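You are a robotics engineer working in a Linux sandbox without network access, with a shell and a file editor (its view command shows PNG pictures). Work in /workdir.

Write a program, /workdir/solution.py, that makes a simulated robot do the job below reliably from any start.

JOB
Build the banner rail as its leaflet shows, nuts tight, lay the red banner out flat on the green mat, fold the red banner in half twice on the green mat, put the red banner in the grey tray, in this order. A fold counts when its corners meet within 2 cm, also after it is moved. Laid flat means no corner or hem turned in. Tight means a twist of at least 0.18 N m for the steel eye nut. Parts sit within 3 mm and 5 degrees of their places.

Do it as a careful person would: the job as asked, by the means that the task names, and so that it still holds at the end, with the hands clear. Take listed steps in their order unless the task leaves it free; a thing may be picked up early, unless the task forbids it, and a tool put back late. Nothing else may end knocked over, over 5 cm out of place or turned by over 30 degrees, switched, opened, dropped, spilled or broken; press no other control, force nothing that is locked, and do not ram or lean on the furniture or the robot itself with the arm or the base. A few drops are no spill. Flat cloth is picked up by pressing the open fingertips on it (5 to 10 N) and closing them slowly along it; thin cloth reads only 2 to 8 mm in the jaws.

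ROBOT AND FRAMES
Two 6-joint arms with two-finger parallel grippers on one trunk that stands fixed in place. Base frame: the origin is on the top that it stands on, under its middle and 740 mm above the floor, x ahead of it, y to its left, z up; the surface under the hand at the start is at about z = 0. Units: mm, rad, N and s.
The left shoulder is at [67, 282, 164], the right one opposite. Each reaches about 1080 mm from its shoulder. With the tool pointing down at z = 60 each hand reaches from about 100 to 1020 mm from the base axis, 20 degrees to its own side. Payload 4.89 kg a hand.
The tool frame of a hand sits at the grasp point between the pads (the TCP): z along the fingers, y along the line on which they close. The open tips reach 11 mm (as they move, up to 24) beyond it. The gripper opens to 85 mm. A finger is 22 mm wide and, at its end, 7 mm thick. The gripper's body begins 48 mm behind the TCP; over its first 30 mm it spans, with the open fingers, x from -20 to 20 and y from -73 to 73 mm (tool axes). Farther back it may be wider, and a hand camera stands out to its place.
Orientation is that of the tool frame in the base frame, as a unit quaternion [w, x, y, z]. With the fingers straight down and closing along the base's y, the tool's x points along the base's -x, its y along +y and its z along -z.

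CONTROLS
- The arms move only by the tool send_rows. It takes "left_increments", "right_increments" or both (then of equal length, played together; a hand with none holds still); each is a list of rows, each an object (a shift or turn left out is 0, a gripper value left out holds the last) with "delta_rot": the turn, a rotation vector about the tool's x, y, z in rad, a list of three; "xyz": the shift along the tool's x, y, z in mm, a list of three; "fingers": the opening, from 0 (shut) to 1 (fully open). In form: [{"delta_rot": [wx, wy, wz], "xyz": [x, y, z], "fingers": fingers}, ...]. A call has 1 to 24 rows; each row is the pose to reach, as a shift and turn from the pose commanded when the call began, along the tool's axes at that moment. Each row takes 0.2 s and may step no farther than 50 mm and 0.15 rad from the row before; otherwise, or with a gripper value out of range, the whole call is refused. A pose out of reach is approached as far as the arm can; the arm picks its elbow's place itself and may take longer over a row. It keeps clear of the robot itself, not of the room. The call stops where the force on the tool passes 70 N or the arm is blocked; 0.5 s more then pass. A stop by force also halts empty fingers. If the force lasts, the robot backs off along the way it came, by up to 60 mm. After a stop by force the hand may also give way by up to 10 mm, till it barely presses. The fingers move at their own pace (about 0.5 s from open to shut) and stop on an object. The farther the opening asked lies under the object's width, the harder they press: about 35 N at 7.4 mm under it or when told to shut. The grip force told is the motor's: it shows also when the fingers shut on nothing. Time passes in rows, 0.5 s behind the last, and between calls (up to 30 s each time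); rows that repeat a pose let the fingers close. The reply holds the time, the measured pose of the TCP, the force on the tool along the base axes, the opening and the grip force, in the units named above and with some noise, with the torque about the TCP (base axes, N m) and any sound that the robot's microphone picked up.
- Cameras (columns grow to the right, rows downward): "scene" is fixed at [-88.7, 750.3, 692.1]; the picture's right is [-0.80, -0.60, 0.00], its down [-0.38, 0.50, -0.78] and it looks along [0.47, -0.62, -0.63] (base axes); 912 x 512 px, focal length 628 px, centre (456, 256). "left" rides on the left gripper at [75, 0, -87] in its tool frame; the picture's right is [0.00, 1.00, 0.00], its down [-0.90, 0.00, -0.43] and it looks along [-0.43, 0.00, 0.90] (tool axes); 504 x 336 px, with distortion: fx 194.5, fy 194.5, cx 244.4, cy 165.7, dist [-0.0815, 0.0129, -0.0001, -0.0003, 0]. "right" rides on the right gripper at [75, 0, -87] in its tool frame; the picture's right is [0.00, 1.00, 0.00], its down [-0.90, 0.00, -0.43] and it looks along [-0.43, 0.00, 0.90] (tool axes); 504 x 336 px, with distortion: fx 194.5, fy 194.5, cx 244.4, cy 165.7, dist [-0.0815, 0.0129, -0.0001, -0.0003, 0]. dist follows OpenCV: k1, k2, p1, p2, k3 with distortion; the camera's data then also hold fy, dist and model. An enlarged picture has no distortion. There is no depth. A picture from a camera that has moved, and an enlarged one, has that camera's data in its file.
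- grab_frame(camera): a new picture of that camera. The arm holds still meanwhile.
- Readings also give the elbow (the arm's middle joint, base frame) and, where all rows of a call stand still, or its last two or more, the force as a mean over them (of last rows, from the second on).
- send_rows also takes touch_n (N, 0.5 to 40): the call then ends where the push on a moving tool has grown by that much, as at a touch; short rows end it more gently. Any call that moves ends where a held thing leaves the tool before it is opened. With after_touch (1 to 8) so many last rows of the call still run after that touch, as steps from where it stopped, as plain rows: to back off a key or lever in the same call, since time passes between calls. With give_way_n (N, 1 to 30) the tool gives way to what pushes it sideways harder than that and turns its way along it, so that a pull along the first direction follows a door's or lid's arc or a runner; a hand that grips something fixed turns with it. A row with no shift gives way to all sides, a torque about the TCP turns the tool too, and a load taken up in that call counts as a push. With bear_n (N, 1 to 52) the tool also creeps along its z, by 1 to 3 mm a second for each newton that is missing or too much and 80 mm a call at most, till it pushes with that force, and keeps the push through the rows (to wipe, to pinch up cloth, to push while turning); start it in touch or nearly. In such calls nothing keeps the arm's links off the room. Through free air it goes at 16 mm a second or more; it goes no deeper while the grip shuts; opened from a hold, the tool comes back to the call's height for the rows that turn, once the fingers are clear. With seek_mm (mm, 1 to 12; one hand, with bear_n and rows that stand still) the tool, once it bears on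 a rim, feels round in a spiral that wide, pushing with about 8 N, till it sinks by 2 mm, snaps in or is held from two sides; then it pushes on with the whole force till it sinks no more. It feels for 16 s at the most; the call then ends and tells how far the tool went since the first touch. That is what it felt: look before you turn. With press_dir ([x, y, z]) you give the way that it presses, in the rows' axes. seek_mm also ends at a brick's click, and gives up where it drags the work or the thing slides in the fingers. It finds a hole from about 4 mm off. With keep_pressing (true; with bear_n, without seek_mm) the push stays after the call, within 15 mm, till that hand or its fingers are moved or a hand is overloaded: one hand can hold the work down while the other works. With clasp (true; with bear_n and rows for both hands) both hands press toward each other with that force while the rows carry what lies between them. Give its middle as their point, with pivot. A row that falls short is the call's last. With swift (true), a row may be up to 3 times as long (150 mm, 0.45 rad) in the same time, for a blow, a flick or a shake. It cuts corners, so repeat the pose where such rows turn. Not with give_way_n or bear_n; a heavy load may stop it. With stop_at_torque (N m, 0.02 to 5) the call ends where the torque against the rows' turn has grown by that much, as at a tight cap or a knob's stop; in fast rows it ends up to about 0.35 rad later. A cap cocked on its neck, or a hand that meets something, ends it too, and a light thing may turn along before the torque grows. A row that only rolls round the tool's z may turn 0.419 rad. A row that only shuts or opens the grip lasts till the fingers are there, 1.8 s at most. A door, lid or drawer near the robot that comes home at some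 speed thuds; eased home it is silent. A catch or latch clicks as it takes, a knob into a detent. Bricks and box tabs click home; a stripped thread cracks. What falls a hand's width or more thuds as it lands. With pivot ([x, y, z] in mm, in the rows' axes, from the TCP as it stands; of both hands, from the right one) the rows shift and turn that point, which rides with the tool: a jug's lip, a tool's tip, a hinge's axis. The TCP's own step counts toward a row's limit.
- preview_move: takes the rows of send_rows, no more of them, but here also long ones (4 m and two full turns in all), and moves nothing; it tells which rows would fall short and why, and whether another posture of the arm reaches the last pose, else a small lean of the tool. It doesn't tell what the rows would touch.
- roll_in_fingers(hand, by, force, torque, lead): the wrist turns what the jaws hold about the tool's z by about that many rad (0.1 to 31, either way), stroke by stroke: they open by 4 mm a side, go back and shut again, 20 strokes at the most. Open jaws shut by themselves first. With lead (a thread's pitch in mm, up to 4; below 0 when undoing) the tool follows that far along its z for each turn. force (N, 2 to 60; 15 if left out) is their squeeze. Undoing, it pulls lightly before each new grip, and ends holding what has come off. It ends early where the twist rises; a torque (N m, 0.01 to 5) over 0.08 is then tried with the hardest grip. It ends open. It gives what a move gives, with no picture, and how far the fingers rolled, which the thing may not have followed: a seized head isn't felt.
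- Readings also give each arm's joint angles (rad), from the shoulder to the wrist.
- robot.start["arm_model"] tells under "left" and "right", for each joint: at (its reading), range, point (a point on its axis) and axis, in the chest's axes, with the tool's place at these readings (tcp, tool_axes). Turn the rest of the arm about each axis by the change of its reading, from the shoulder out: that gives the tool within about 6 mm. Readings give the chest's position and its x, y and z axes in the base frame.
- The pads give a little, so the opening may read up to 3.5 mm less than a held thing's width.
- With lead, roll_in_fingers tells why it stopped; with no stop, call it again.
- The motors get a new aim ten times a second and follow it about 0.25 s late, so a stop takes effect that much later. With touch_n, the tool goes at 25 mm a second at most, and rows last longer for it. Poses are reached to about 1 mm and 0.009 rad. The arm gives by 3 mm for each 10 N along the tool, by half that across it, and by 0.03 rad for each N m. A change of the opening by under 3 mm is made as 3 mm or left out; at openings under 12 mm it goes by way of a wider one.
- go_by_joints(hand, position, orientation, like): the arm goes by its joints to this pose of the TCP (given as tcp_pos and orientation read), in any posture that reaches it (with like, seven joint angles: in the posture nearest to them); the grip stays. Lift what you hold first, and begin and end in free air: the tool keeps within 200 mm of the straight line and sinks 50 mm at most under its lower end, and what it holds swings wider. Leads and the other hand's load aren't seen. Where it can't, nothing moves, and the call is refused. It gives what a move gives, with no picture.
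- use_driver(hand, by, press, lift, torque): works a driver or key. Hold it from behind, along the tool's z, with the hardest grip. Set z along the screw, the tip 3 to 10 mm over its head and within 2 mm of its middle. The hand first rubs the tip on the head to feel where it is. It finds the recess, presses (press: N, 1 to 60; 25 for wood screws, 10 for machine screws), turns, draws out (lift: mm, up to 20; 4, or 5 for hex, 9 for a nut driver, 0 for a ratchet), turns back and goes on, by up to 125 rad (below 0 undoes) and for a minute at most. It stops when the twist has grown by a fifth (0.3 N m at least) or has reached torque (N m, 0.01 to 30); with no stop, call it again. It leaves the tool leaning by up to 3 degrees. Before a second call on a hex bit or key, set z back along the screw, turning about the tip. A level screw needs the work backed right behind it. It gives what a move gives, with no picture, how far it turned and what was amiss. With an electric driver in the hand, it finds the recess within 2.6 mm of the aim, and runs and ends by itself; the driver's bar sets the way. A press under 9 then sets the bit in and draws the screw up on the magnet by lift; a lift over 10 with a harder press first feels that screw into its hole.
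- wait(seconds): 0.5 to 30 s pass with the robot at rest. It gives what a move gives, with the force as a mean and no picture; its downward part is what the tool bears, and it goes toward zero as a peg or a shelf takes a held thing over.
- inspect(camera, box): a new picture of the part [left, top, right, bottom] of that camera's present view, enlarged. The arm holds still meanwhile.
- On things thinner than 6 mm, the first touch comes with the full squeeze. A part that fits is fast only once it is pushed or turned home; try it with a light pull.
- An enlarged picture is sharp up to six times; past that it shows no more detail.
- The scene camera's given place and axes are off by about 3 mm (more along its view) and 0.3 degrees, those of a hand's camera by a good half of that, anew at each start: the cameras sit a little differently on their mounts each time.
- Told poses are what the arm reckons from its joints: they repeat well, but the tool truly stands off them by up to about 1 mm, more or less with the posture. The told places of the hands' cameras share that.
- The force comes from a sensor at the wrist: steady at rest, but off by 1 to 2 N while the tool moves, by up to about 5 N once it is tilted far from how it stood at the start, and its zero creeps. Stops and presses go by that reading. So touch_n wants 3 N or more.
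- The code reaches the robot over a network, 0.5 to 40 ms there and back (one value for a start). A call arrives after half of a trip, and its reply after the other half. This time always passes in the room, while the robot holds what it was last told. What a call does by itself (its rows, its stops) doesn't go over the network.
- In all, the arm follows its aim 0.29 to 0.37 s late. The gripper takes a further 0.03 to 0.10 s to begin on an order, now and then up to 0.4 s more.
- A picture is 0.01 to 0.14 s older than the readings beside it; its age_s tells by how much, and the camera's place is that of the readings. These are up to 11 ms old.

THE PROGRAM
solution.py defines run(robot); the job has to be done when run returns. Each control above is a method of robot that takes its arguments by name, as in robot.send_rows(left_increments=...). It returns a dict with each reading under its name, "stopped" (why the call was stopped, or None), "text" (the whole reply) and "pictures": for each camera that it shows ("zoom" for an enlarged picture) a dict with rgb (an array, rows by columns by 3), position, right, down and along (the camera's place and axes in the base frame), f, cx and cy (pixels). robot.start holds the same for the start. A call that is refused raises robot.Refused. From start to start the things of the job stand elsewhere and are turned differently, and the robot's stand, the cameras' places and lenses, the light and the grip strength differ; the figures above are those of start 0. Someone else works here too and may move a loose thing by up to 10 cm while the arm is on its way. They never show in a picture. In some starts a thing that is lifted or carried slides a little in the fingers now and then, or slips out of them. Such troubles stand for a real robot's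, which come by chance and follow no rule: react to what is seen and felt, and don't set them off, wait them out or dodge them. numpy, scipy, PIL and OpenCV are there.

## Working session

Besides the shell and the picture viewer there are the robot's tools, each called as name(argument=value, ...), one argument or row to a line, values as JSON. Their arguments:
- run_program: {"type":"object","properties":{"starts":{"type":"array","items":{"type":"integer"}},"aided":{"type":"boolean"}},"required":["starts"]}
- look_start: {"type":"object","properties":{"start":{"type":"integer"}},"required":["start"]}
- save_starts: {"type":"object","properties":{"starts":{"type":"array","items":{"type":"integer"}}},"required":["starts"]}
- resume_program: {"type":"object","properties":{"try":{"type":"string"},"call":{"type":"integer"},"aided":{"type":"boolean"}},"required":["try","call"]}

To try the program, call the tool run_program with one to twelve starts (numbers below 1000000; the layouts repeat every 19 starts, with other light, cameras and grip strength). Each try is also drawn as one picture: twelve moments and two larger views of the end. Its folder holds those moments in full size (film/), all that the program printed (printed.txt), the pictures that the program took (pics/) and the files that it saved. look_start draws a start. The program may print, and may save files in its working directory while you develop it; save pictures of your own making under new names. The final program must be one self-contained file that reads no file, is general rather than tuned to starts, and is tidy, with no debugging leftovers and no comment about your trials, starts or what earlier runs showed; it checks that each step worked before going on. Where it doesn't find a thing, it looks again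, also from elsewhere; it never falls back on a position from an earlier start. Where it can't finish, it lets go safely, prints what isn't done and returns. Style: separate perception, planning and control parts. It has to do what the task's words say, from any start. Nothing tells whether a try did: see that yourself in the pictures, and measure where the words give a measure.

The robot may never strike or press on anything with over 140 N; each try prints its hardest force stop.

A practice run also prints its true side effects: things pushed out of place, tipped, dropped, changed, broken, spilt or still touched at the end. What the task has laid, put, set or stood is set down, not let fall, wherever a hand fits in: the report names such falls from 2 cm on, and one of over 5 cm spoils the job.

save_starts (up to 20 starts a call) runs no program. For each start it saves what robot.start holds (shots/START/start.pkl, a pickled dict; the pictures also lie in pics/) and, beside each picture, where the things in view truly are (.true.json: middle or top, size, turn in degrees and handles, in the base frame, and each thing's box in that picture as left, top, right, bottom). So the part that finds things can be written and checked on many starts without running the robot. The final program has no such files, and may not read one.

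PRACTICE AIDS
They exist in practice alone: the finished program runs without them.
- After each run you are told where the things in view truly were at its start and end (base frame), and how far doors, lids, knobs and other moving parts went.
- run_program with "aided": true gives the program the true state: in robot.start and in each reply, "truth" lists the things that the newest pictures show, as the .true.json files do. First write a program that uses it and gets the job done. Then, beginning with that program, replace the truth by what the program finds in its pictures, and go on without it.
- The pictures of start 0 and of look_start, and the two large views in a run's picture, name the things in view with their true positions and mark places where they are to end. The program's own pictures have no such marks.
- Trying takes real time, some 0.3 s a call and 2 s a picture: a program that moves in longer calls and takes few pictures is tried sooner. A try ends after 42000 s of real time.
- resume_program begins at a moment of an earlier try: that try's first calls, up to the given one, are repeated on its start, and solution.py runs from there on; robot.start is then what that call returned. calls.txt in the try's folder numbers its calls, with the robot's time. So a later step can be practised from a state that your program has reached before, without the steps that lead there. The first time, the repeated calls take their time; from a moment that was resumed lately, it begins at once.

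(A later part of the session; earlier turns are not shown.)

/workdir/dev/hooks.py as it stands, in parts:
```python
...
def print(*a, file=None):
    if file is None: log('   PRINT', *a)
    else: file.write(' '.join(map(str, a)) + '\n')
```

run_program(
  starts=[2012,2013,2014,2015,2016,2017,2018,2019,2020,2021,2022,2023],
)

```text
start 2012: the program ran to its end; ended at 551 s after 309 calls; force stops 0; side effects: none; picture: runs/086_start2012/film.png
truly, at the start (base frame, mm): black clamp strip middle [303.0, 340.0, 5.0], turned 4.0 degrees; white nylon spacer middle [214.0, 421.0, 5.0], turned 60.0 degrees; white nylon spacer middle [422.0, 392.0, 5.0], turned 169.0 degrees; steel eye nut middle [490.0, 322.0, 8.0], turned 15.0 degrees; steel eye nut middle [407.0, 451.0, 8.0], turned 106.0 degrees; red banner middle [354.0, -109.0, 25.0], its own corners [[235.0, -165.0, 4.0], [343.0, -169.0, 5.0], [484.0, -204.0, 4.0], [401.0, -43.0, 16.0]], 25% lying open; green mat top [372.0, -100.0, 3.0], turned -90.0 degrees; grey tray top [475.0, -522.0, 4.0], turned -70.0 degrees; banner rail leaflet middle [644.0, 200.0, 133.0], turned -90.0 degrees; banner rail middle [372.0, 235.0, 29.0], turned 0.0 degrees
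truly, at the end (base frame, mm): black clamp strip middle [371.0, 235.0, 28.0], turned 0.0 degrees; white nylon spacer middle [486.0, 234.0, 38.0], turned -108.0 degrees; white nylon spacer middle [257.0, 236.0, 38.0], turned 114.0 degrees; steel eye nut middle [256.0, 236.0, 63.0], turned 0.0 degrees; steel eye nut middle [486.0, 234.0, 63.0], turned 0.0 degrees; red banner middle [497.0, -513.0, 9.0], its own corners [[617.0, -523.0, 14.0], [617.0, -521.0, 5.0], [621.0, -525.0, 10.0], [617.0, -533.0, 10.0]], 27% lying open; green mat top [372.0, -100.0, 3.0], turned -90.0 degrees; grey tray top [475.0, -522.0, 4.0], turned -70.0 degrees; banner rail middle [371.0, 235.0, 29.0], turned 0.0 degrees; grey tray middle [475.0, -522.0, 18.0], turned -70.0 degrees; banner rail leaflet middle [644.0, 200.0, 133.0], turned -90.0 degrees
done: the rail is built and the banner lies folded in the tray

start 2013: the program ran to its end; ended at 633 s after 354 calls; force stops 0; side effects: none; picture: runs/086_start2013/film.png
truly, at the start (base frame, mm): black clamp strip middle [372.0, 307.0, 5.0], turned 0.0 degrees; white nylon spacer middle [177.0, 214.0, 5.0], turned -117.0 degrees; white nylon spacer middle [449.0, 355.0, 5.0], turned -151.0 degrees; steel eye nut middle [250.0, 361.0, 8.0], turned -32.0 degrees; steel eye nut middle [279.0, 450.0, 8.0], turned 72.0 degrees; red banner middle [447.0, -120.0, 23.0], its own corners [[352.0, -218.0, 4.0], [455.0, -202.0, 4.0], [529.0, -165.0, 4.0], [427.0, 10.0, 4.0]], 28% lying open; green mat top [372.0, -100.0, 3.0], turned -90.0 degrees; grey tray top [329.0, -503.0, 4.0], turned -95.0 degrees; banner rail leaflet middle [644.0, 200.0, 133.0], turned -90.0 degrees
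truly, at the end (base frame, mm): black clamp strip middle [371.0, 235.0, 28.0], turned 0.0 degrees; white nylon spacer middle [486.0, 236.0, 38.0], turned 149.0 degrees; steel eye nut middle [256.0, 235.0, 63.0], turned 1.0 degrees; steel eye nut middle [486.0, 236.0, 63.0], turned 0.0 degrees; red banner middle [353.0, -511.0, 9.0], its own corners [[462.0, -563.0, 14.0], [460.0, -568.0, 5.0], [462.0, -569.0, 7.0], [457.0, -573.0, 7.0]], 26% lying open; green mat top [372.0, -100.0, 3.0], turned -90.0 degrees; grey tray top [329.0, -503.0, 4.0], turned -95.0 degrees; banner rail middle [371.0, 235.0, 29.0], turned 0.0 degrees; grey tray middle [329.0, -503.0, 18.0], turned -95.0 degrees; banner rail leaflet middle [644.0, 200.0, 133.0], turned -90.0 degrees
done: the rail is built and the banner lies folded in the tray

start 2014: the program ran to its end; ended at 560 s after 321 calls; force stops 0; side effects: none; picture: runs/086_start2014/film.png
truly, at the start (base frame, mm): black clamp strip middle [348.0, 297.0, 5.0], turned 1.0 degrees; white nylon spacer middle [368.0, 423.0, 5.0], turned 15.0 degrees; steel eye nut middle [274.0, 437.0, 8.0], turned 161.0 degrees; steel eye nut middle [389.0, 364.0, 8.0], turned 29.0 degrees; red banner middle [347.0, -36.0, 23.0], its own corners [[218.0, -102.0, 4.0], [331.0, -54.0, 4.0], [498.0, -105.0, 4.0], [369.0, 24.0, 39.0]], 24% lying open; green mat top [372.0, -100.0, 3.0], turned -90.0 degrees; grey tray top [327.0, -535.0, 4.0], turned -103.0 degrees; banner rail leaflet middle [644.0, 200.0, 133.0], turned -90.0 degrees; banner rail middle [372.0, 235.0, 29.0], turned 0.0 degrees
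truly, at the end (base frame, mm): black clamp strip middle [373.0, 235.0, 28.0], turned 0.0 degrees; white nylon spacer middle [488.0, 234.0, 38.0], turned -51.0 degrees; steel eye nut middle [488.0, 234.0, 63.0], turned -2.0 degrees; steel eye nut middle [258.0, 236.0, 63.0], turned -1.0 degrees; red banner middle [355.0, -542.0, 9.0], its own corners [[448.0, -622.0, 13.0], [445.0, -623.0, 5.0], [446.0, -622.0, 7.0], [441.0, -625.0, 12.0]], 26% lying open; green mat top [372.0, -100.0, 3.0], turned -90.0 degrees; grey tray top [327.0, -535.0, 4.0], turned -103.0 degrees; banner rail middle [373.0, 235.0, 29.0], turned 0.0 degrees; grey tray middle [327.0, -535.0, 18.0], turned -103.0 degrees; banner rail leaflet middle [644.0, 200.0, 133.0], turned -90.0 degrees
trying again: the standing nut is no longer where it was seen
done: the rail is built and the banner lies folded in the tray

start 2015: the program ran to its end; ended at 584 s after 348 calls; force stops 0; side effects: none; picture: runs/086_start2015/film.png
truly, at the start (base frame, mm): black clamp strip middle [274.0, 326.0, 5.0], turned 2.0 degrees; white nylon spacer middle [480.0, 351.0, 5.0], turned 51.0 degrees; white nylon spacer middle [385.0, 391.0, 5.0], turned -67.0 degrees; steel eye nut middle [201.0, 441.0, 8.0], turned -91.0 degrees; steel eye nut middle [267.0, 393.0, 8.0], turned -107.0 degrees; red banner middle [366.0, -69.0, 24.0], its own corners [[283.0, -181.0, 4.0], [388.0, -138.0, 4.0], [530.0, -93.0, 4.0], [363.0, -4.0, 37.0]], 23% lying open; green mat top [372.0, -100.0, 3.0], turned -90.0 degrees; grey tray top [388.0, -535.0, 4.0], turned -96.0 degrees; banner rail leaflet middle [648.0, 215.0, 133.0], turned -91.0 degrees; banner rail middle [372.0, 235.0, 29.0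], turned 0.0 degrees
truly, at the end (base frame, mm): black clamp strip middle [371.0, 235.0, 28.0], turned 0.0 degrees; white nylon spacer middle [486.0, 235.0, 38.0], turned -1.0 degrees; white nylon spacer middle [256.0, 236.0, 38.0], turned -122.0 degrees; steel eye nut middle [486.0, 235.0, 63.0], turned -1.0 degrees; steel eye nut middle [256.0, 236.0, 63.0], turned 4.0 degrees; red banner middle [409.0, -531.0, 11.0], its own corners [[495.0, -613.0, 10.0], [496.0, -609.0, 5.0], [495.0, -612.0, 7.0], [489.0, -616.0, 10.0]], 24% lying open; green mat top [372.0, -100.0, 3.0], turned -90.0 degrees; grey tray top [388.0, -535.0, 4.0], turned -96.0 degrees; banner rail middle [371.0, 235.0, 29.0], turned 0.0 degrees; grey tray middle [388.0, -535.0, 18.0], turned -96.0 degrees; banner rail leaflet middle [648.0, 215.0, 133.0], turned -91.0 degrees
done: the rail is built and the banner lies folded in the tray

start 2016: the program ran to its end; ended at 387 s after 277 calls; force stops 0; side effects: rail bar tipped; picture: runs/086_start2016/film.png
truly, at the start (base frame, mm): black clamp strip middle [368.0, 299.0, 5.0], turned -2.0 degrees; white nylon spacer middle [593.0, 460.0, 5.0], turned 127.0 degrees; white nylon spacer middle [242.0, 399.0, 5.0], turned -10.0 degrees; steel eye nut middle [485.0, 400.0, 8.0], turned 90.0 degrees; steel eye nut middle [328.0, 450.0, 8.0], turned 117.0 degrees; red banner middle [361.0, -112.0, 27.0], its own corners [[287.0, -202.0, 4.0], [369.0, -169.0, 4.0], [480.0, -174.0, 7.0], [373.0, -75.0, 52.0]], 21% lying open; green mat top [372.0, -100.0, 3.0], turned -90.0 degrees; grey tray top [452.0, -519.0, 4.0], turned -91.0 degrees; banner rail leaflet middle [644.0, 200.0, 133.0], turned -90.0 degrees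; banner rail middle [372.0, 235.0, 29.0], turned 0.0 degrees
truly, at the end (base frame, mm): black clamp strip middle [355.0, 165.0, 18.0], turned -5.0 degrees; white nylon spacer middle [468.0, 140.0, 15.0], turned 107.0 degrees; steel eye nut middle [237.0, 142.0, 13.0], turned -5.0 degrees; steel eye nut middle [466.0, 115.0, 13.0], turned 175.0 degrees; red banner middle [361.0, -112.0, 27.0], its own corners [[287.0, -202.0, 4.0], [369.0, -169.0, 4.0], [480.0, -174.0, 7.0], [373.0, -75.0, 52.0]], 21% lying open; grey tray top [452.0, -519.0, 4.0], turned -91.0 degrees; banner rail leaflet middle [644.0, 200.0, 133.0], turned -90.0 degrees; banner rail middle [355.0, 165.0, 17.0], turned -5.0 degrees
trying again: the fingers missed the strip
trying again: a move was cut short: stopped in row 7 (right hand): the held thing left the tool; the commanded pose is now the measured one
trying again: the standing nut did not go on
trying again: a stud was not seen
trying again: a stud was not seen
trying again: a stud was not seen
trying again: a stud was not seen
trying again: a stud was not seen
trying again: a stud was not seen
trying again: a stud was not seen
trying again: a stud was not seen
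trying again: a stud was not seen
trying again: a stud was not seen
not done: the rail, and laying out, folding and putting away the banner (an eye nut is not tight)

start 2017: the program ran to its end; ended at 574 s after 320 calls; force stops 0; side effects: none; picture: runs/086_start2017/film.png
truly, at the start (base frame, mm): black clamp strip middle [281.0, 273.0, 5.0], turned -8.0 degrees; white nylon spacer middle [319.0, 386.0, 5.0], turned -124.0 degrees; white nylon spacer middle [305.0, 342.0, 5.0], turned -88.0 degrees; steel eye nut middle [383.0, 407.0, 8.0], turned 104.0 degrees; steel eye nut middle [250.0, 381.0, 8.0], turned 20.0 degrees; red banner middle [312.0, -154.0, 25.0], its own corners [[256.0, -279.0, 4.0], [343.0, -218.0, 4.0], [473.0, -159.0, 4.0], [303.0, -81.0, 16.0]], 25% lying open; grey tray top [424.0, -590.0, 4.0], turned -95.0 degrees; banner rail leaflet middle [599.0, 197.0, 133.0], turned -90.0 degrees; banner rail middle [322.0, 185.0, 29.0], turned 0.0 degrees
truly, at the end (base frame, mm): black clamp strip middle [321.0, 186.0, 28.0], turned 0.0 degrees; steel eye nut middle [206.0, 186.0, 63.0], turned 4.0 degrees; red banner middle [451.0, -596.0, 9.0], its own corners [[555.0, -657.0, 10.0], [557.0, -656.0, 5.0], [559.0, -657.0, 7.0], [553.0, -661.0, 8.0]], 26% lying open; green mat top [322.0, -150.0, 3.0], turned -90.0 degrees; grey tray top [424.0, -590.0, 4.0], turned -95.0 degrees; banner rail middle [321.0, 186.0, 29.0], turned 0.0 degrees; grey tray middle [424.0, -590.0, 18.0], turned -95.0 degrees; banner rail leaflet middle [599.0, 197.0, 133.0], turned -90.0 degrees
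done: the rail is built and the banner lies folded in the tray

start 2018: the program ran to its end; ended at 725 s after 403 calls; force stops 0; side effects: none; picture: runs/086_start2018/film.png
truly, at the start (base frame, mm): black clamp strip middle [284.0, 264.0, 5.0], turned 1.0 degrees; white nylon spacer middle [188.0, 314.0, 5.0], turned 52.0 degrees; white nylon spacer middle [377.0, 425.0, 5.0], turned -130.0 degrees; steel eye nut middle [263.0, 392.0, 8.0], turned 166.0 degrees; steel eye nut middle [450.0, 377.0, 8.0], turned 155.0 degrees; red banner middle [323.0, -114.0, 22.0], its own corners [[215.0, -198.0, 4.0], [311.0, -188.0, 4.0], [486.0, -181.0, 4.0], [342.0, -17.0, 4.0]], 33% lying open; green mat top [322.0, -150.0, 3.0], turned -90.0 degrees; grey tray top [346.0, -604.0, 4.0], turned -77.0 degrees; banner rail leaflet middle [600.0, 178.0, 133.0], turned -91.0 degrees; banner rail middle [322.0, 185.0, 29.0], turned 0.0 degrees
truly, at the end (base frame, mm): black clamp strip middle [321.0, 186.0, 28.0], turned 0.0 degrees; white nylon spacer middle [436.0, 186.0, 38.0], turned 176.0 degrees; steel eye nut middle [436.0, 186.0, 63.0], turned 0.0 degrees; steel eye nut middle [206.0, 186.0, 63.0], turned 3.0 degrees; red banner middle [376.0, -595.0, 8.0], its own corners [[497.0, -624.0, 7.0], [491.0, -630.0, 15.0], [495.0, -619.0, 15.0], [493.0, -618.0, 6.0]], 26% lying open; green mat top [322.0, -150.0, 3.0], turned -90.0 degrees; grey tray top [346.0, -604.0, 4.0], turned -77.0 degrees; banner rail middle [321.0, 186.0, 29.0], turned 0.0 degrees; grey tray middle [346.0, -604.0, 18.0], turned -77.0 degrees; banner rail leaflet middle [600.0, 178.0, 133.0], turned -91.0 degrees
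trying again: the fingers did not get the banner
done: the rail is built and the banner lies folded in the tray

start 2019: the program ran to its end; ended at 569 s after 318 calls; force stops 0; side effects: none; picture: runs/086_start2019/film.png
truly, at the start (base frame, mm): black clamp strip middle [384.0, 306.0, 5.0], turned 0.0 degrees; white nylon spacer middle [284.0, 445.0, 5.0], turned 137.0 degrees; white nylon spacer middle [442.0, 401.0, 5.0], turned 87.0 degrees; steel eye nut middle [171.0, 362.0, 8.0], turned -104.0 degrees; steel eye nut middle [281.0, 382.0, 8.0], turned -63.0 degrees; red banner middle [353.0, -125.0, 26.0], its own corners [[233.0, -179.0, 4.0], [344.0, -186.0, 4.0], [462.0, -229.0, 18.0], [304.0, -120.0, 53.0]], 21% lying open; green mat top [372.0, -100.0, 3.0], turned -90.0 degrees; grey tray top [332.0, -533.0, 4.0], turned -93.0 degrees; banner rail leaflet middle [648.0, 210.0, 133.0], turned -90.0 degrees
truly, at the end (base frame, mm): black clamp strip middle [369.0, 235.0, 34.0], turned 0.0 degrees; white nylon spacer middle [485.0, 235.0, 39.0], turned 45.0 degrees; white nylon spacer middle [255.0, 235.0, 47.0], turned 33.0 degrees; steel eye nut middle [486.0, 234.0, 64.0], turned -1.0 degrees; steel eye nut middle [256.0, 236.0, 72.0], turned -4.0 degrees; red banner middle [361.0, -534.0, 9.0], its own corners [[464.0, -603.0, 7.0], [453.0, -609.0, 11.0], [458.0, -606.0, 12.0], [462.0, -606.0, 5.0]], 26% lying open; green mat top [372.0, -100.0, 3.0], turned -90.0 degrees; grey tray top [332.0, -533.0, 4.0], turned -93.0 degrees; banner rail middle [370.0, 235.0, 34.0], turned 0.0 degrees; grey tray middle [332.0, -533.0, 18.0], turned -93.0 degrees; banner rail leaflet middle [648.0, 210.0, 133.0],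 turned -90.0 degrees
done: the rail is built and the banner lies folded in the tray

start 2020: the program ran to its end; ended at 729 s after 434 calls; force stops 0; side effects: none; picture: runs/086_start2020/film.png
truly, at the start (base frame, mm): black clamp strip middle [307.0, 479.0, 5.0], turned 5.0 degrees; white nylon spacer middle [198.0, 357.0, 5.0], turned -131.0 degrees; white nylon spacer middle [392.0, 359.0, 5.0], turned -49.0 degrees; steel eye nut middle [495.0, 335.0, 8.0], turned 146.0 degrees; steel eye nut middle [453.0, 406.0, 8.0], turned 52.0 degrees; red banner middle [347.0, -101.0, 27.0], its own corners [[226.0, -152.0, 4.0], [336.0, -159.0, 4.0], [480.0, -197.0, 12.0], [363.0, -36.0, 52.0]], 23% lying open; green mat top [372.0, -50.0, 3.0], turned -90.0 degrees; grey tray top [317.0, -473.0, 4.0], turned -102.0 degrees
truly, at the end (base frame, mm): black clamp strip middle [371.0, 286.0, 28.0], turned 0.0 degrees; white nylon spacer middle [486.0, 286.0, 38.0], turned 80.0 degrees; white nylon spacer middle [257.0, 286.0, 38.0], turned -100.0 degrees; steel eye nut middle [256.0, 286.0, 63.0], turned 2.0 degrees; steel eye nut middle [486.0, 285.0, 63.0], turned 5.0 degrees; red banner middle [338.0, -480.0, 10.0], its own corners [[437.0, -547.0, 11.0], [440.0, -545.0, 6.0], [441.0, -547.0, 8.0], [434.0, -554.0, 8.0]], 27% lying open; green mat top [372.0, -50.0, 3.0], turned -90.0 degrees; grey tray top [317.0, -473.0, 4.0], turned -102.0 degrees; banner rail middle [371.0, 285.0, 29.0], turned 0.0 degrees; grey tray middle [317.0, -473.0, 18.0], turned -102.0 degrees; banner rail leaflet middle [644.0, 250.0, 133.0], turned -90.0 degrees
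trying again: the fingers missed the strip
trying again: the standing nut slipped
done: the rail is built and the banner lies folded in the tray

start 2021: the program ran to its end; ended at 656 s after 406 calls; force stops 0; side effects: none; picture: runs/086_start2021/film.png
truly, at the start (base frame, mm): black clamp strip middle [291.0, 327.0, 5.0], turned -10.0 degrees; white nylon spacer middle [506.0, 321.0, 5.0], turned -42.0 degrees; white nylon spacer middle [386.0, 446.0, 5.0], turned -62.0 degrees; steel eye nut middle [317.0, 457.0, 8.0], turned -10.0 degrees; steel eye nut middle [453.0, 474.0, 8.0], turned 43.0 degrees; red banner middle [330.0, -58.0, 24.0], its own corners [[265.0, -158.0, 4.0], [351.0, -159.0, 4.0], [498.0, -65.0, 10.0], [323.0, 27.0, 30.0]], 23% lying open; green mat top [372.0, -100.0, 3.0], turned -90.0 degrees; grey tray top [389.0, -511.0, 4.0], turned -88.0 degrees; banner rail leaflet middle [644.0, 200.0, 133.0], turned -90.0 degrees; banner rail middle [372.0, 235.0, 29.0], turned 0.0 degrees
truly, at the end (base frame, mm): black clamp strip middle [372.0, 236.0, 28.0], turned 0.0 degrees; white nylon spacer middle [257.0, 235.0, 38.0], turned -89.0 degrees; white nylon spacer middle [487.0, 235.0, 38.0], turned -103.0 degrees; steel eye nut middle [257.0, 236.0, 63.0], turned -3.0 degrees; steel eye nut middle [487.0, 235.0, 63.0], turned -5.0 degrees; red banner middle [416.0, -515.0, 8.0], its own corners [[532.0, -553.0, 12.0], [529.0, -561.0, 5.0], [530.0, -564.0, 7.0], [527.0, -566.0, 11.0]], 26% lying open; green mat top [372.0, -100.0, 3.0], turned -90.0 degrees; grey tray top [389.0, -511.0, 4.0], turned -88.0 degrees; banner rail middle [372.0, 236.0, 29.0], turned 0.0 degrees; grey tray middle [389.0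, -511.0, 18.0], turned -88.0 degrees; banner rail leaflet middle [647.0, 201.0, 133.0], turned -90.0 degrees
trying again: the fingers missed the standing nut
trying again: the standing nut is no longer where it was seen
done: the rail is built and the banner lies folded in the tray

start 2022: the program ran to its end; ended at 572 s after 339 calls; force stops 0; side effects: none; picture: runs/086_start2022/film.png
truly, at the start (base frame, mm): black clamp strip middle [250.0, 261.0, 5.0], turned 8.0 degrees; white nylon spacer middle [261.0, 424.0, 5.0], turned 77.0 degrees; steel eye nut middle [275.0, 364.0, 8.0], turned -162.0 degrees; steel eye nut middle [355.0, 340.0, 8.0], turned 119.0 degrees; red banner middle [389.0, -202.0, 25.0], its own corners [[265.0, -253.0, 4.0], [371.0, -257.0, 4.0], [490.0, -324.0, 4.0], [447.0, -146.0, 5.0]], 25% lying open; green mat top [322.0, -150.0, 3.0], turned -90.0 degrees; grey tray top [380.0, -557.0, 4.0], turned -87.0 degrees; banner rail leaflet middle [594.0, 150.0, 133.0], turned -90.0 degrees; banner rail middle [322.0, 185.0, 29.0], turned 0.0 degrees
truly, at the end (base frame, mm): black clamp strip middle [322.0, 184.0, 28.0], turned 0.0 degrees; steel eye nut middle [437.0, 185.0, 63.0], turned 1.0 degrees; steel eye nut middle [207.0, 186.0, 63.0], turned 2.0 degrees; red banner middle [412.0, -562.0, 9.0], its own corners [[526.0, -599.0, 10.0], [528.0, -605.0, 5.0], [527.0, -607.0, 8.0], [520.0, -610.0, 8.0]], 26% lying open; green mat top [322.0, -150.0, 3.0], turned -90.0 degrees; grey tray top [380.0, -557.0, 4.0], turned -87.0 degrees; banner rail middle [322.0, 185.0, 29.0], turned 0.0 degrees; grey tray middle [380.0, -557.0, 18.0], turned -87.0 degrees; banner rail leaflet middle [594.0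, 150.0, 133.0], turned -90.0 degrees
done: the rail is built and the banner lies folded in the tray

start 2023: the program ran to its end; ended at 568 s after 333 calls; force stops 0; side effects: none; picture: runs/086_start2023/film.png
truly, at the start (base frame, mm): black clamp strip middle [335.0, 309.0, 5.0], turned 5.0 degrees; white nylon spacer middle [228.0, 432.0, 5.0], turned 68.0 degrees; white nylon spacer middle [340.0, 411.0, 5.0], turned 73.0 degrees; steel eye nut middle [478.0, 378.0, 8.0], turned -180.0 degrees; steel eye nut middle [388.0, 449.0, 8.0], turned -36.0 degrees; red banner middle [359.0, -37.0, 25.0], its own corners [[294.0, -137.0, 4.0], [380.0, -95.0, 4.0], [520.0, -39.0, 22.0], [330.0, -47.0, 69.0]], 22% lying open; grey tray top [382.0, -515.0, 4.0], turned -91.0 degrees; banner rail leaflet middle [644.0, 200.0, 133.0], turned -90.0 degrees; banner rail middle [372.0, 235.0, 29.0], turned 0.0 degrees
truly, at the end (base frame, mm): black clamp strip middle [371.0, 236.0, 28.0], turned 0.0 degrees; steel eye nut middle [256.0, 236.0, 63.0], turned 4.0 degrees; steel eye nut middle [486.0, 236.0, 63.0], turned 1.0 degrees; red banner middle [408.0, -514.0, 10.0], its own corners [[517.0, -568.0, 10.0], [513.0, -574.0, 5.0], [514.0, -574.0, 7.0], [511.0, -576.0, 10.0]], 25% lying open; green mat top [372.0, -100.0, 3.0], turned -90.0 degrees; grey tray top [382.0, -515.0, 4.0], turned -91.0 degrees; banner rail middle [371.0, 236.0, 29.0], turned 0.0 degrees; grey tray middle [382.0, -515.0, 18.0], turned -91.0 degrees; banner rail leaflet middle [644.0, 200.0, 133.0], turned -90.0 degrees
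done: the rail is built and the banner lies folded in the tray
```

```bash
cd /workdir && cmp solution.py /tmp/solution_081.py && echo same && cat > dev/du.py <<'EOF'
import sys
L=[l.split() for l in open(sys.argv[1]+'/calls.txt')]
t=0; out=[]
for l in L:
    n,tt,c=int(l[0]),float(l[1]),l[3]
    out.append('%d:%s%.1f'%(n,{'send_rows':'','inspect':'I','preview_move':'P','grab_frame':'G'}.get(c,c),tt-t)); t=tt
lo,hi=int(sys.argv[2]),int(sys.argv[3])
for i in range(lo-1,min(hi,len(out)),20): print('[%ss]'%L[i][1],' '.join(out[i:min(i+20,hi)]))
EOF
python dev/du.py runs/086_start2016 140 277; ls runs/086_start2016/pics | grep png | tr '\n' ' '; echo; python dev/du.py runs/086_start2019 60 225;  ls runs/086_start2019/pics | grep png | tr '\n' ' '
```

```text
same
[166.8s] 140:1.1 141:2.3 142:1.6 143:1.5 144:1.0 145:P0.1 146:1.3 147:I0.0 148:2.2 149:2.1 150:1.1 151:1.0 152:2.3 153:4.2 154:1.3 155:1.3 156:1.0 157:1.1 158:1.5 159:2.1
[197.3s] 160:1.5 161:1.1 162:1.0 163:4.5 164:P0.0 165:2.2 166:I0.1 167:2.1 168:2.1 169:1.1 170:1.0 171:3.3 172:0.9 173:1.2 174:1.0 175:3.5 176:3.3 177:2.5 178:3.3 179:2.5
[237.5s] 180:3.5 181:2.9 182:3.3 183:3.0 184:3.6 185:3.0 186:3.7 187:2.5 188:3.6 189:2.5 190:3.3 191:2.5 192:3.3 193:2.9 194:3.3 195:2.5 196:3.5 197:1.6 198:1.1 199:1.1
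[291.7s] 200:1.0 201:1.7 202:I0.0 203:P0.2 204:2.1 205:I0.0 206:2.1 207:2.1 208:1.0 209:1.1 210:2.1 211:1.3 212:1.0 213:1.9 214:I0.0 215:1.8 216:I0.0 217:I0.0 218:I0.1 219:I0.1
[311.5s] 220:P1.2 221:1.8 222:I0.1 223:1.9 224:2.1 225:1.1 226:1.1 227:2.5 228:4.1 229:1.2 230:1.1 231:1.1 232:1.0 233:2.4 234:2.0 235:1.5 236:1.1 237:1.1 238:4.4 239:P0.0
[345.2s] 240:2.1 241:I0.0 242:2.0 243:2.1 244:1.1 245:1.1 246:3.4 247:0.9 248:1.1 249:5.9 250:1.1 251:2.0 252:4.0 253:1.0 254:1.1 255:2.9 256:I0.1 257:1.0 258:I0.0 259:1.0
[377.1s] 260:I0.1 261:0.9 262:I0.1 263:1.0 264:I0.0 265:1.0 266:I0.1 267:0.9 268:I0.1 269:1.0 270:I0.0 271:1.0 272:I0.0 273:1.0 274:I0.0 275:1.2 276:0.9 277:0.8
000_left.png 000_right.png 000_scene.png 001_left.png 002_right.png 004_right.png 007_zoom.png 008_zoom.png 009_zoom.png 010_zoom.png 011_zoom.png 012_zoom.png 015_zoom.png 016_zoom.png 017_zoom.png 018_zoom.png 019_zoom.png 020_zoom.png 021_zoom.png 025_zoom.png 027_zoom.png 029_zoom.png 032_zoom.png 034_zoom.png 038_zoom.png 041_zoom.png 043_zoom.png 045_zoom.png 048_zoom.png 057_zoom.png 060_zoom.png 062_zoom.png 063_zoom.png 064_zoom.png 065_zoom.png 066_zoom.png 067_zoom.png 070_zoom.png 071_zoom.png 072_zoom.png 073_zoom.png 074_zoom.png 076_zoom.png 081_zoom.png 083_zoom.png 085_zoom.png 088_zoom.png 091_zoom.png 105_zoom.png 107_zoom.png 111_zoom.png 124_zoom.png 130_zoom.png 145_zoom.png 158_zoom.png 161_zoom.png 173_zoom.png 195_zoom.png 237_zoom.png 240_zoom.png 250_zoom.png 252_zoom.png 253_zoom.png 254_zoom.png 255_zoom.png 259_zoom.png 279_zoom.png 296_zoom.png 298_zoom.png 300_zoom.png 302_zoom.png 304_zoom.png 306_zoom.png 308_zoom.png 310_zoom.png 312_zoom.png 314_zoom.png 
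[62.8s] 60:1.0 61:1.0 62:2.1 63:0.8 64:1.8 65:1.0 66:1.0 67:1.9 68:I0.0 69:P0.2 70:2.0 71:I0.0 72:2.0 73:2.0 74:1.1 75:1.0 76:2.0 77:0.8 78:1.8 79:1.0
[87.3s] 80:1.0 81:1.1 82:I0.0 83:P0.2 84:1.7 85:I0.1 86:2.1 87:2.1 88:1.0 89:1.0 90:2.7 91:4.0 92:1.2 93:1.1 94:1.0 95:1.0 96:1.6 97:2.0 98:1.5 99:1.0
[114.7s] 100:1.0 101:5.1 102:P0.0 103:2.0 104:I0.0 105:2.0 106:2.1 107:1.2 108:1.0 109:3.3 110:0.8 111:1.1 112:10.5 113:1.0 114:3.4 115:3.3 116:2.4 117:3.5 118:2.4 119:3.8
[166.1s] 120:2.5 121:3.6 122:2.5 123:3.2 124:2.5 125:3.4 126:2.5 127:3.2 128:2.4 129:3.3 130:2.4 131:3.4 132:2.5 133:3.6 134:2.9 135:3.5 136:1.6 137:1.0 138:1.2 139:1.0
[216.8s] 140:1.0 141:2.3 142:I0.0 143:P0.2 144:4.1 145:I0.0 146:2.0 147:2.0 148:1.0 149:1.1 150:2.3 151:4.9 152:1.2 153:1.3 154:1.8 155:1.1 156:1.5 157:2.1 158:1.4 159:1.1
[249.2s] 160:1.0 161:4.2 162:P0.0 163:2.0 164:I0.1 165:2.0 166:2.1 167:1.0 168:1.0 169:3.4 170:0.8 171:1.1 172:15.5 173:1.0 174:3.7 175:3.5 176:2.4 177:3.4 178:2.5 179:3.6
[305.0s] 180:2.5 181:3.2 182:2.5 183:3.4 184:2.4 185:3.3 186:2.4 187:3.4 188:2.5 189:3.6 190:2.5 191:3.4 192:2.5 193:3.2 194:2.9 195:3.4 196:1.5 197:1.1 198:1.0 199:1.0
[357.4s] 200:3.2 201:I0.0 202:1.8 203:I0.0 204:1.3 205:3.0 206:1.2 207:3.8 208:3.7 209:1.7 210:I0.1 211:1.4 212:I0.0 213:1.3 214:2.6 215:1.2 216:3.0 217:1.3 218:1.2 219:1.2
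[390.2s] 220:3.0 221:2.5 222:1.0 223:1.6 224:I0.0 225:2.5
000_left.png 000_right.png 000_scene.png 001_left.png 002_right.png 004_right.png 007_zoom.png 008_zoom.png 009_zoom.png 010_zoom.png 011_zoom.png 012_zoom.png 015_zoom.png 016_zoom.png 017_zoom.png 018_zoom.png 019_zoom.png 020_zoom.png 023_zoom.png 025_zoom.png 027_zoom.png 030_zoom.png 032_zoom.png 036_zoom.png 039_zoom.png 041_zoom.png 043_zoom.png 046_zoom.png 060_zoom.png 062_zoom.png 066_zoom.png 079_zoom.png 083_zoom.png 096_zoom.png 100_zoom.png 123_zoom.png 170_zoom.png 173_zoom.png 195_zoom.png 237_zoom.png 239_zoom.png 247_zoom.png 249_zoom.png 262_zoom.png 266_zoom.png 268_zoom.png 276_zoom.png 278_zoom.png 289_zoom.png 292_zoom.png 303_zoom.png 305_zoom.png 315_zoom.png 317_zoom.png 318_zoom.png 319_zoom.png 320_zoom.png 322_zoom.png 331_zoom.png 336_zoom.png 343_zoom.png 345_right.png 347_zoom.png 358_right.png 362_zoom.png 
```

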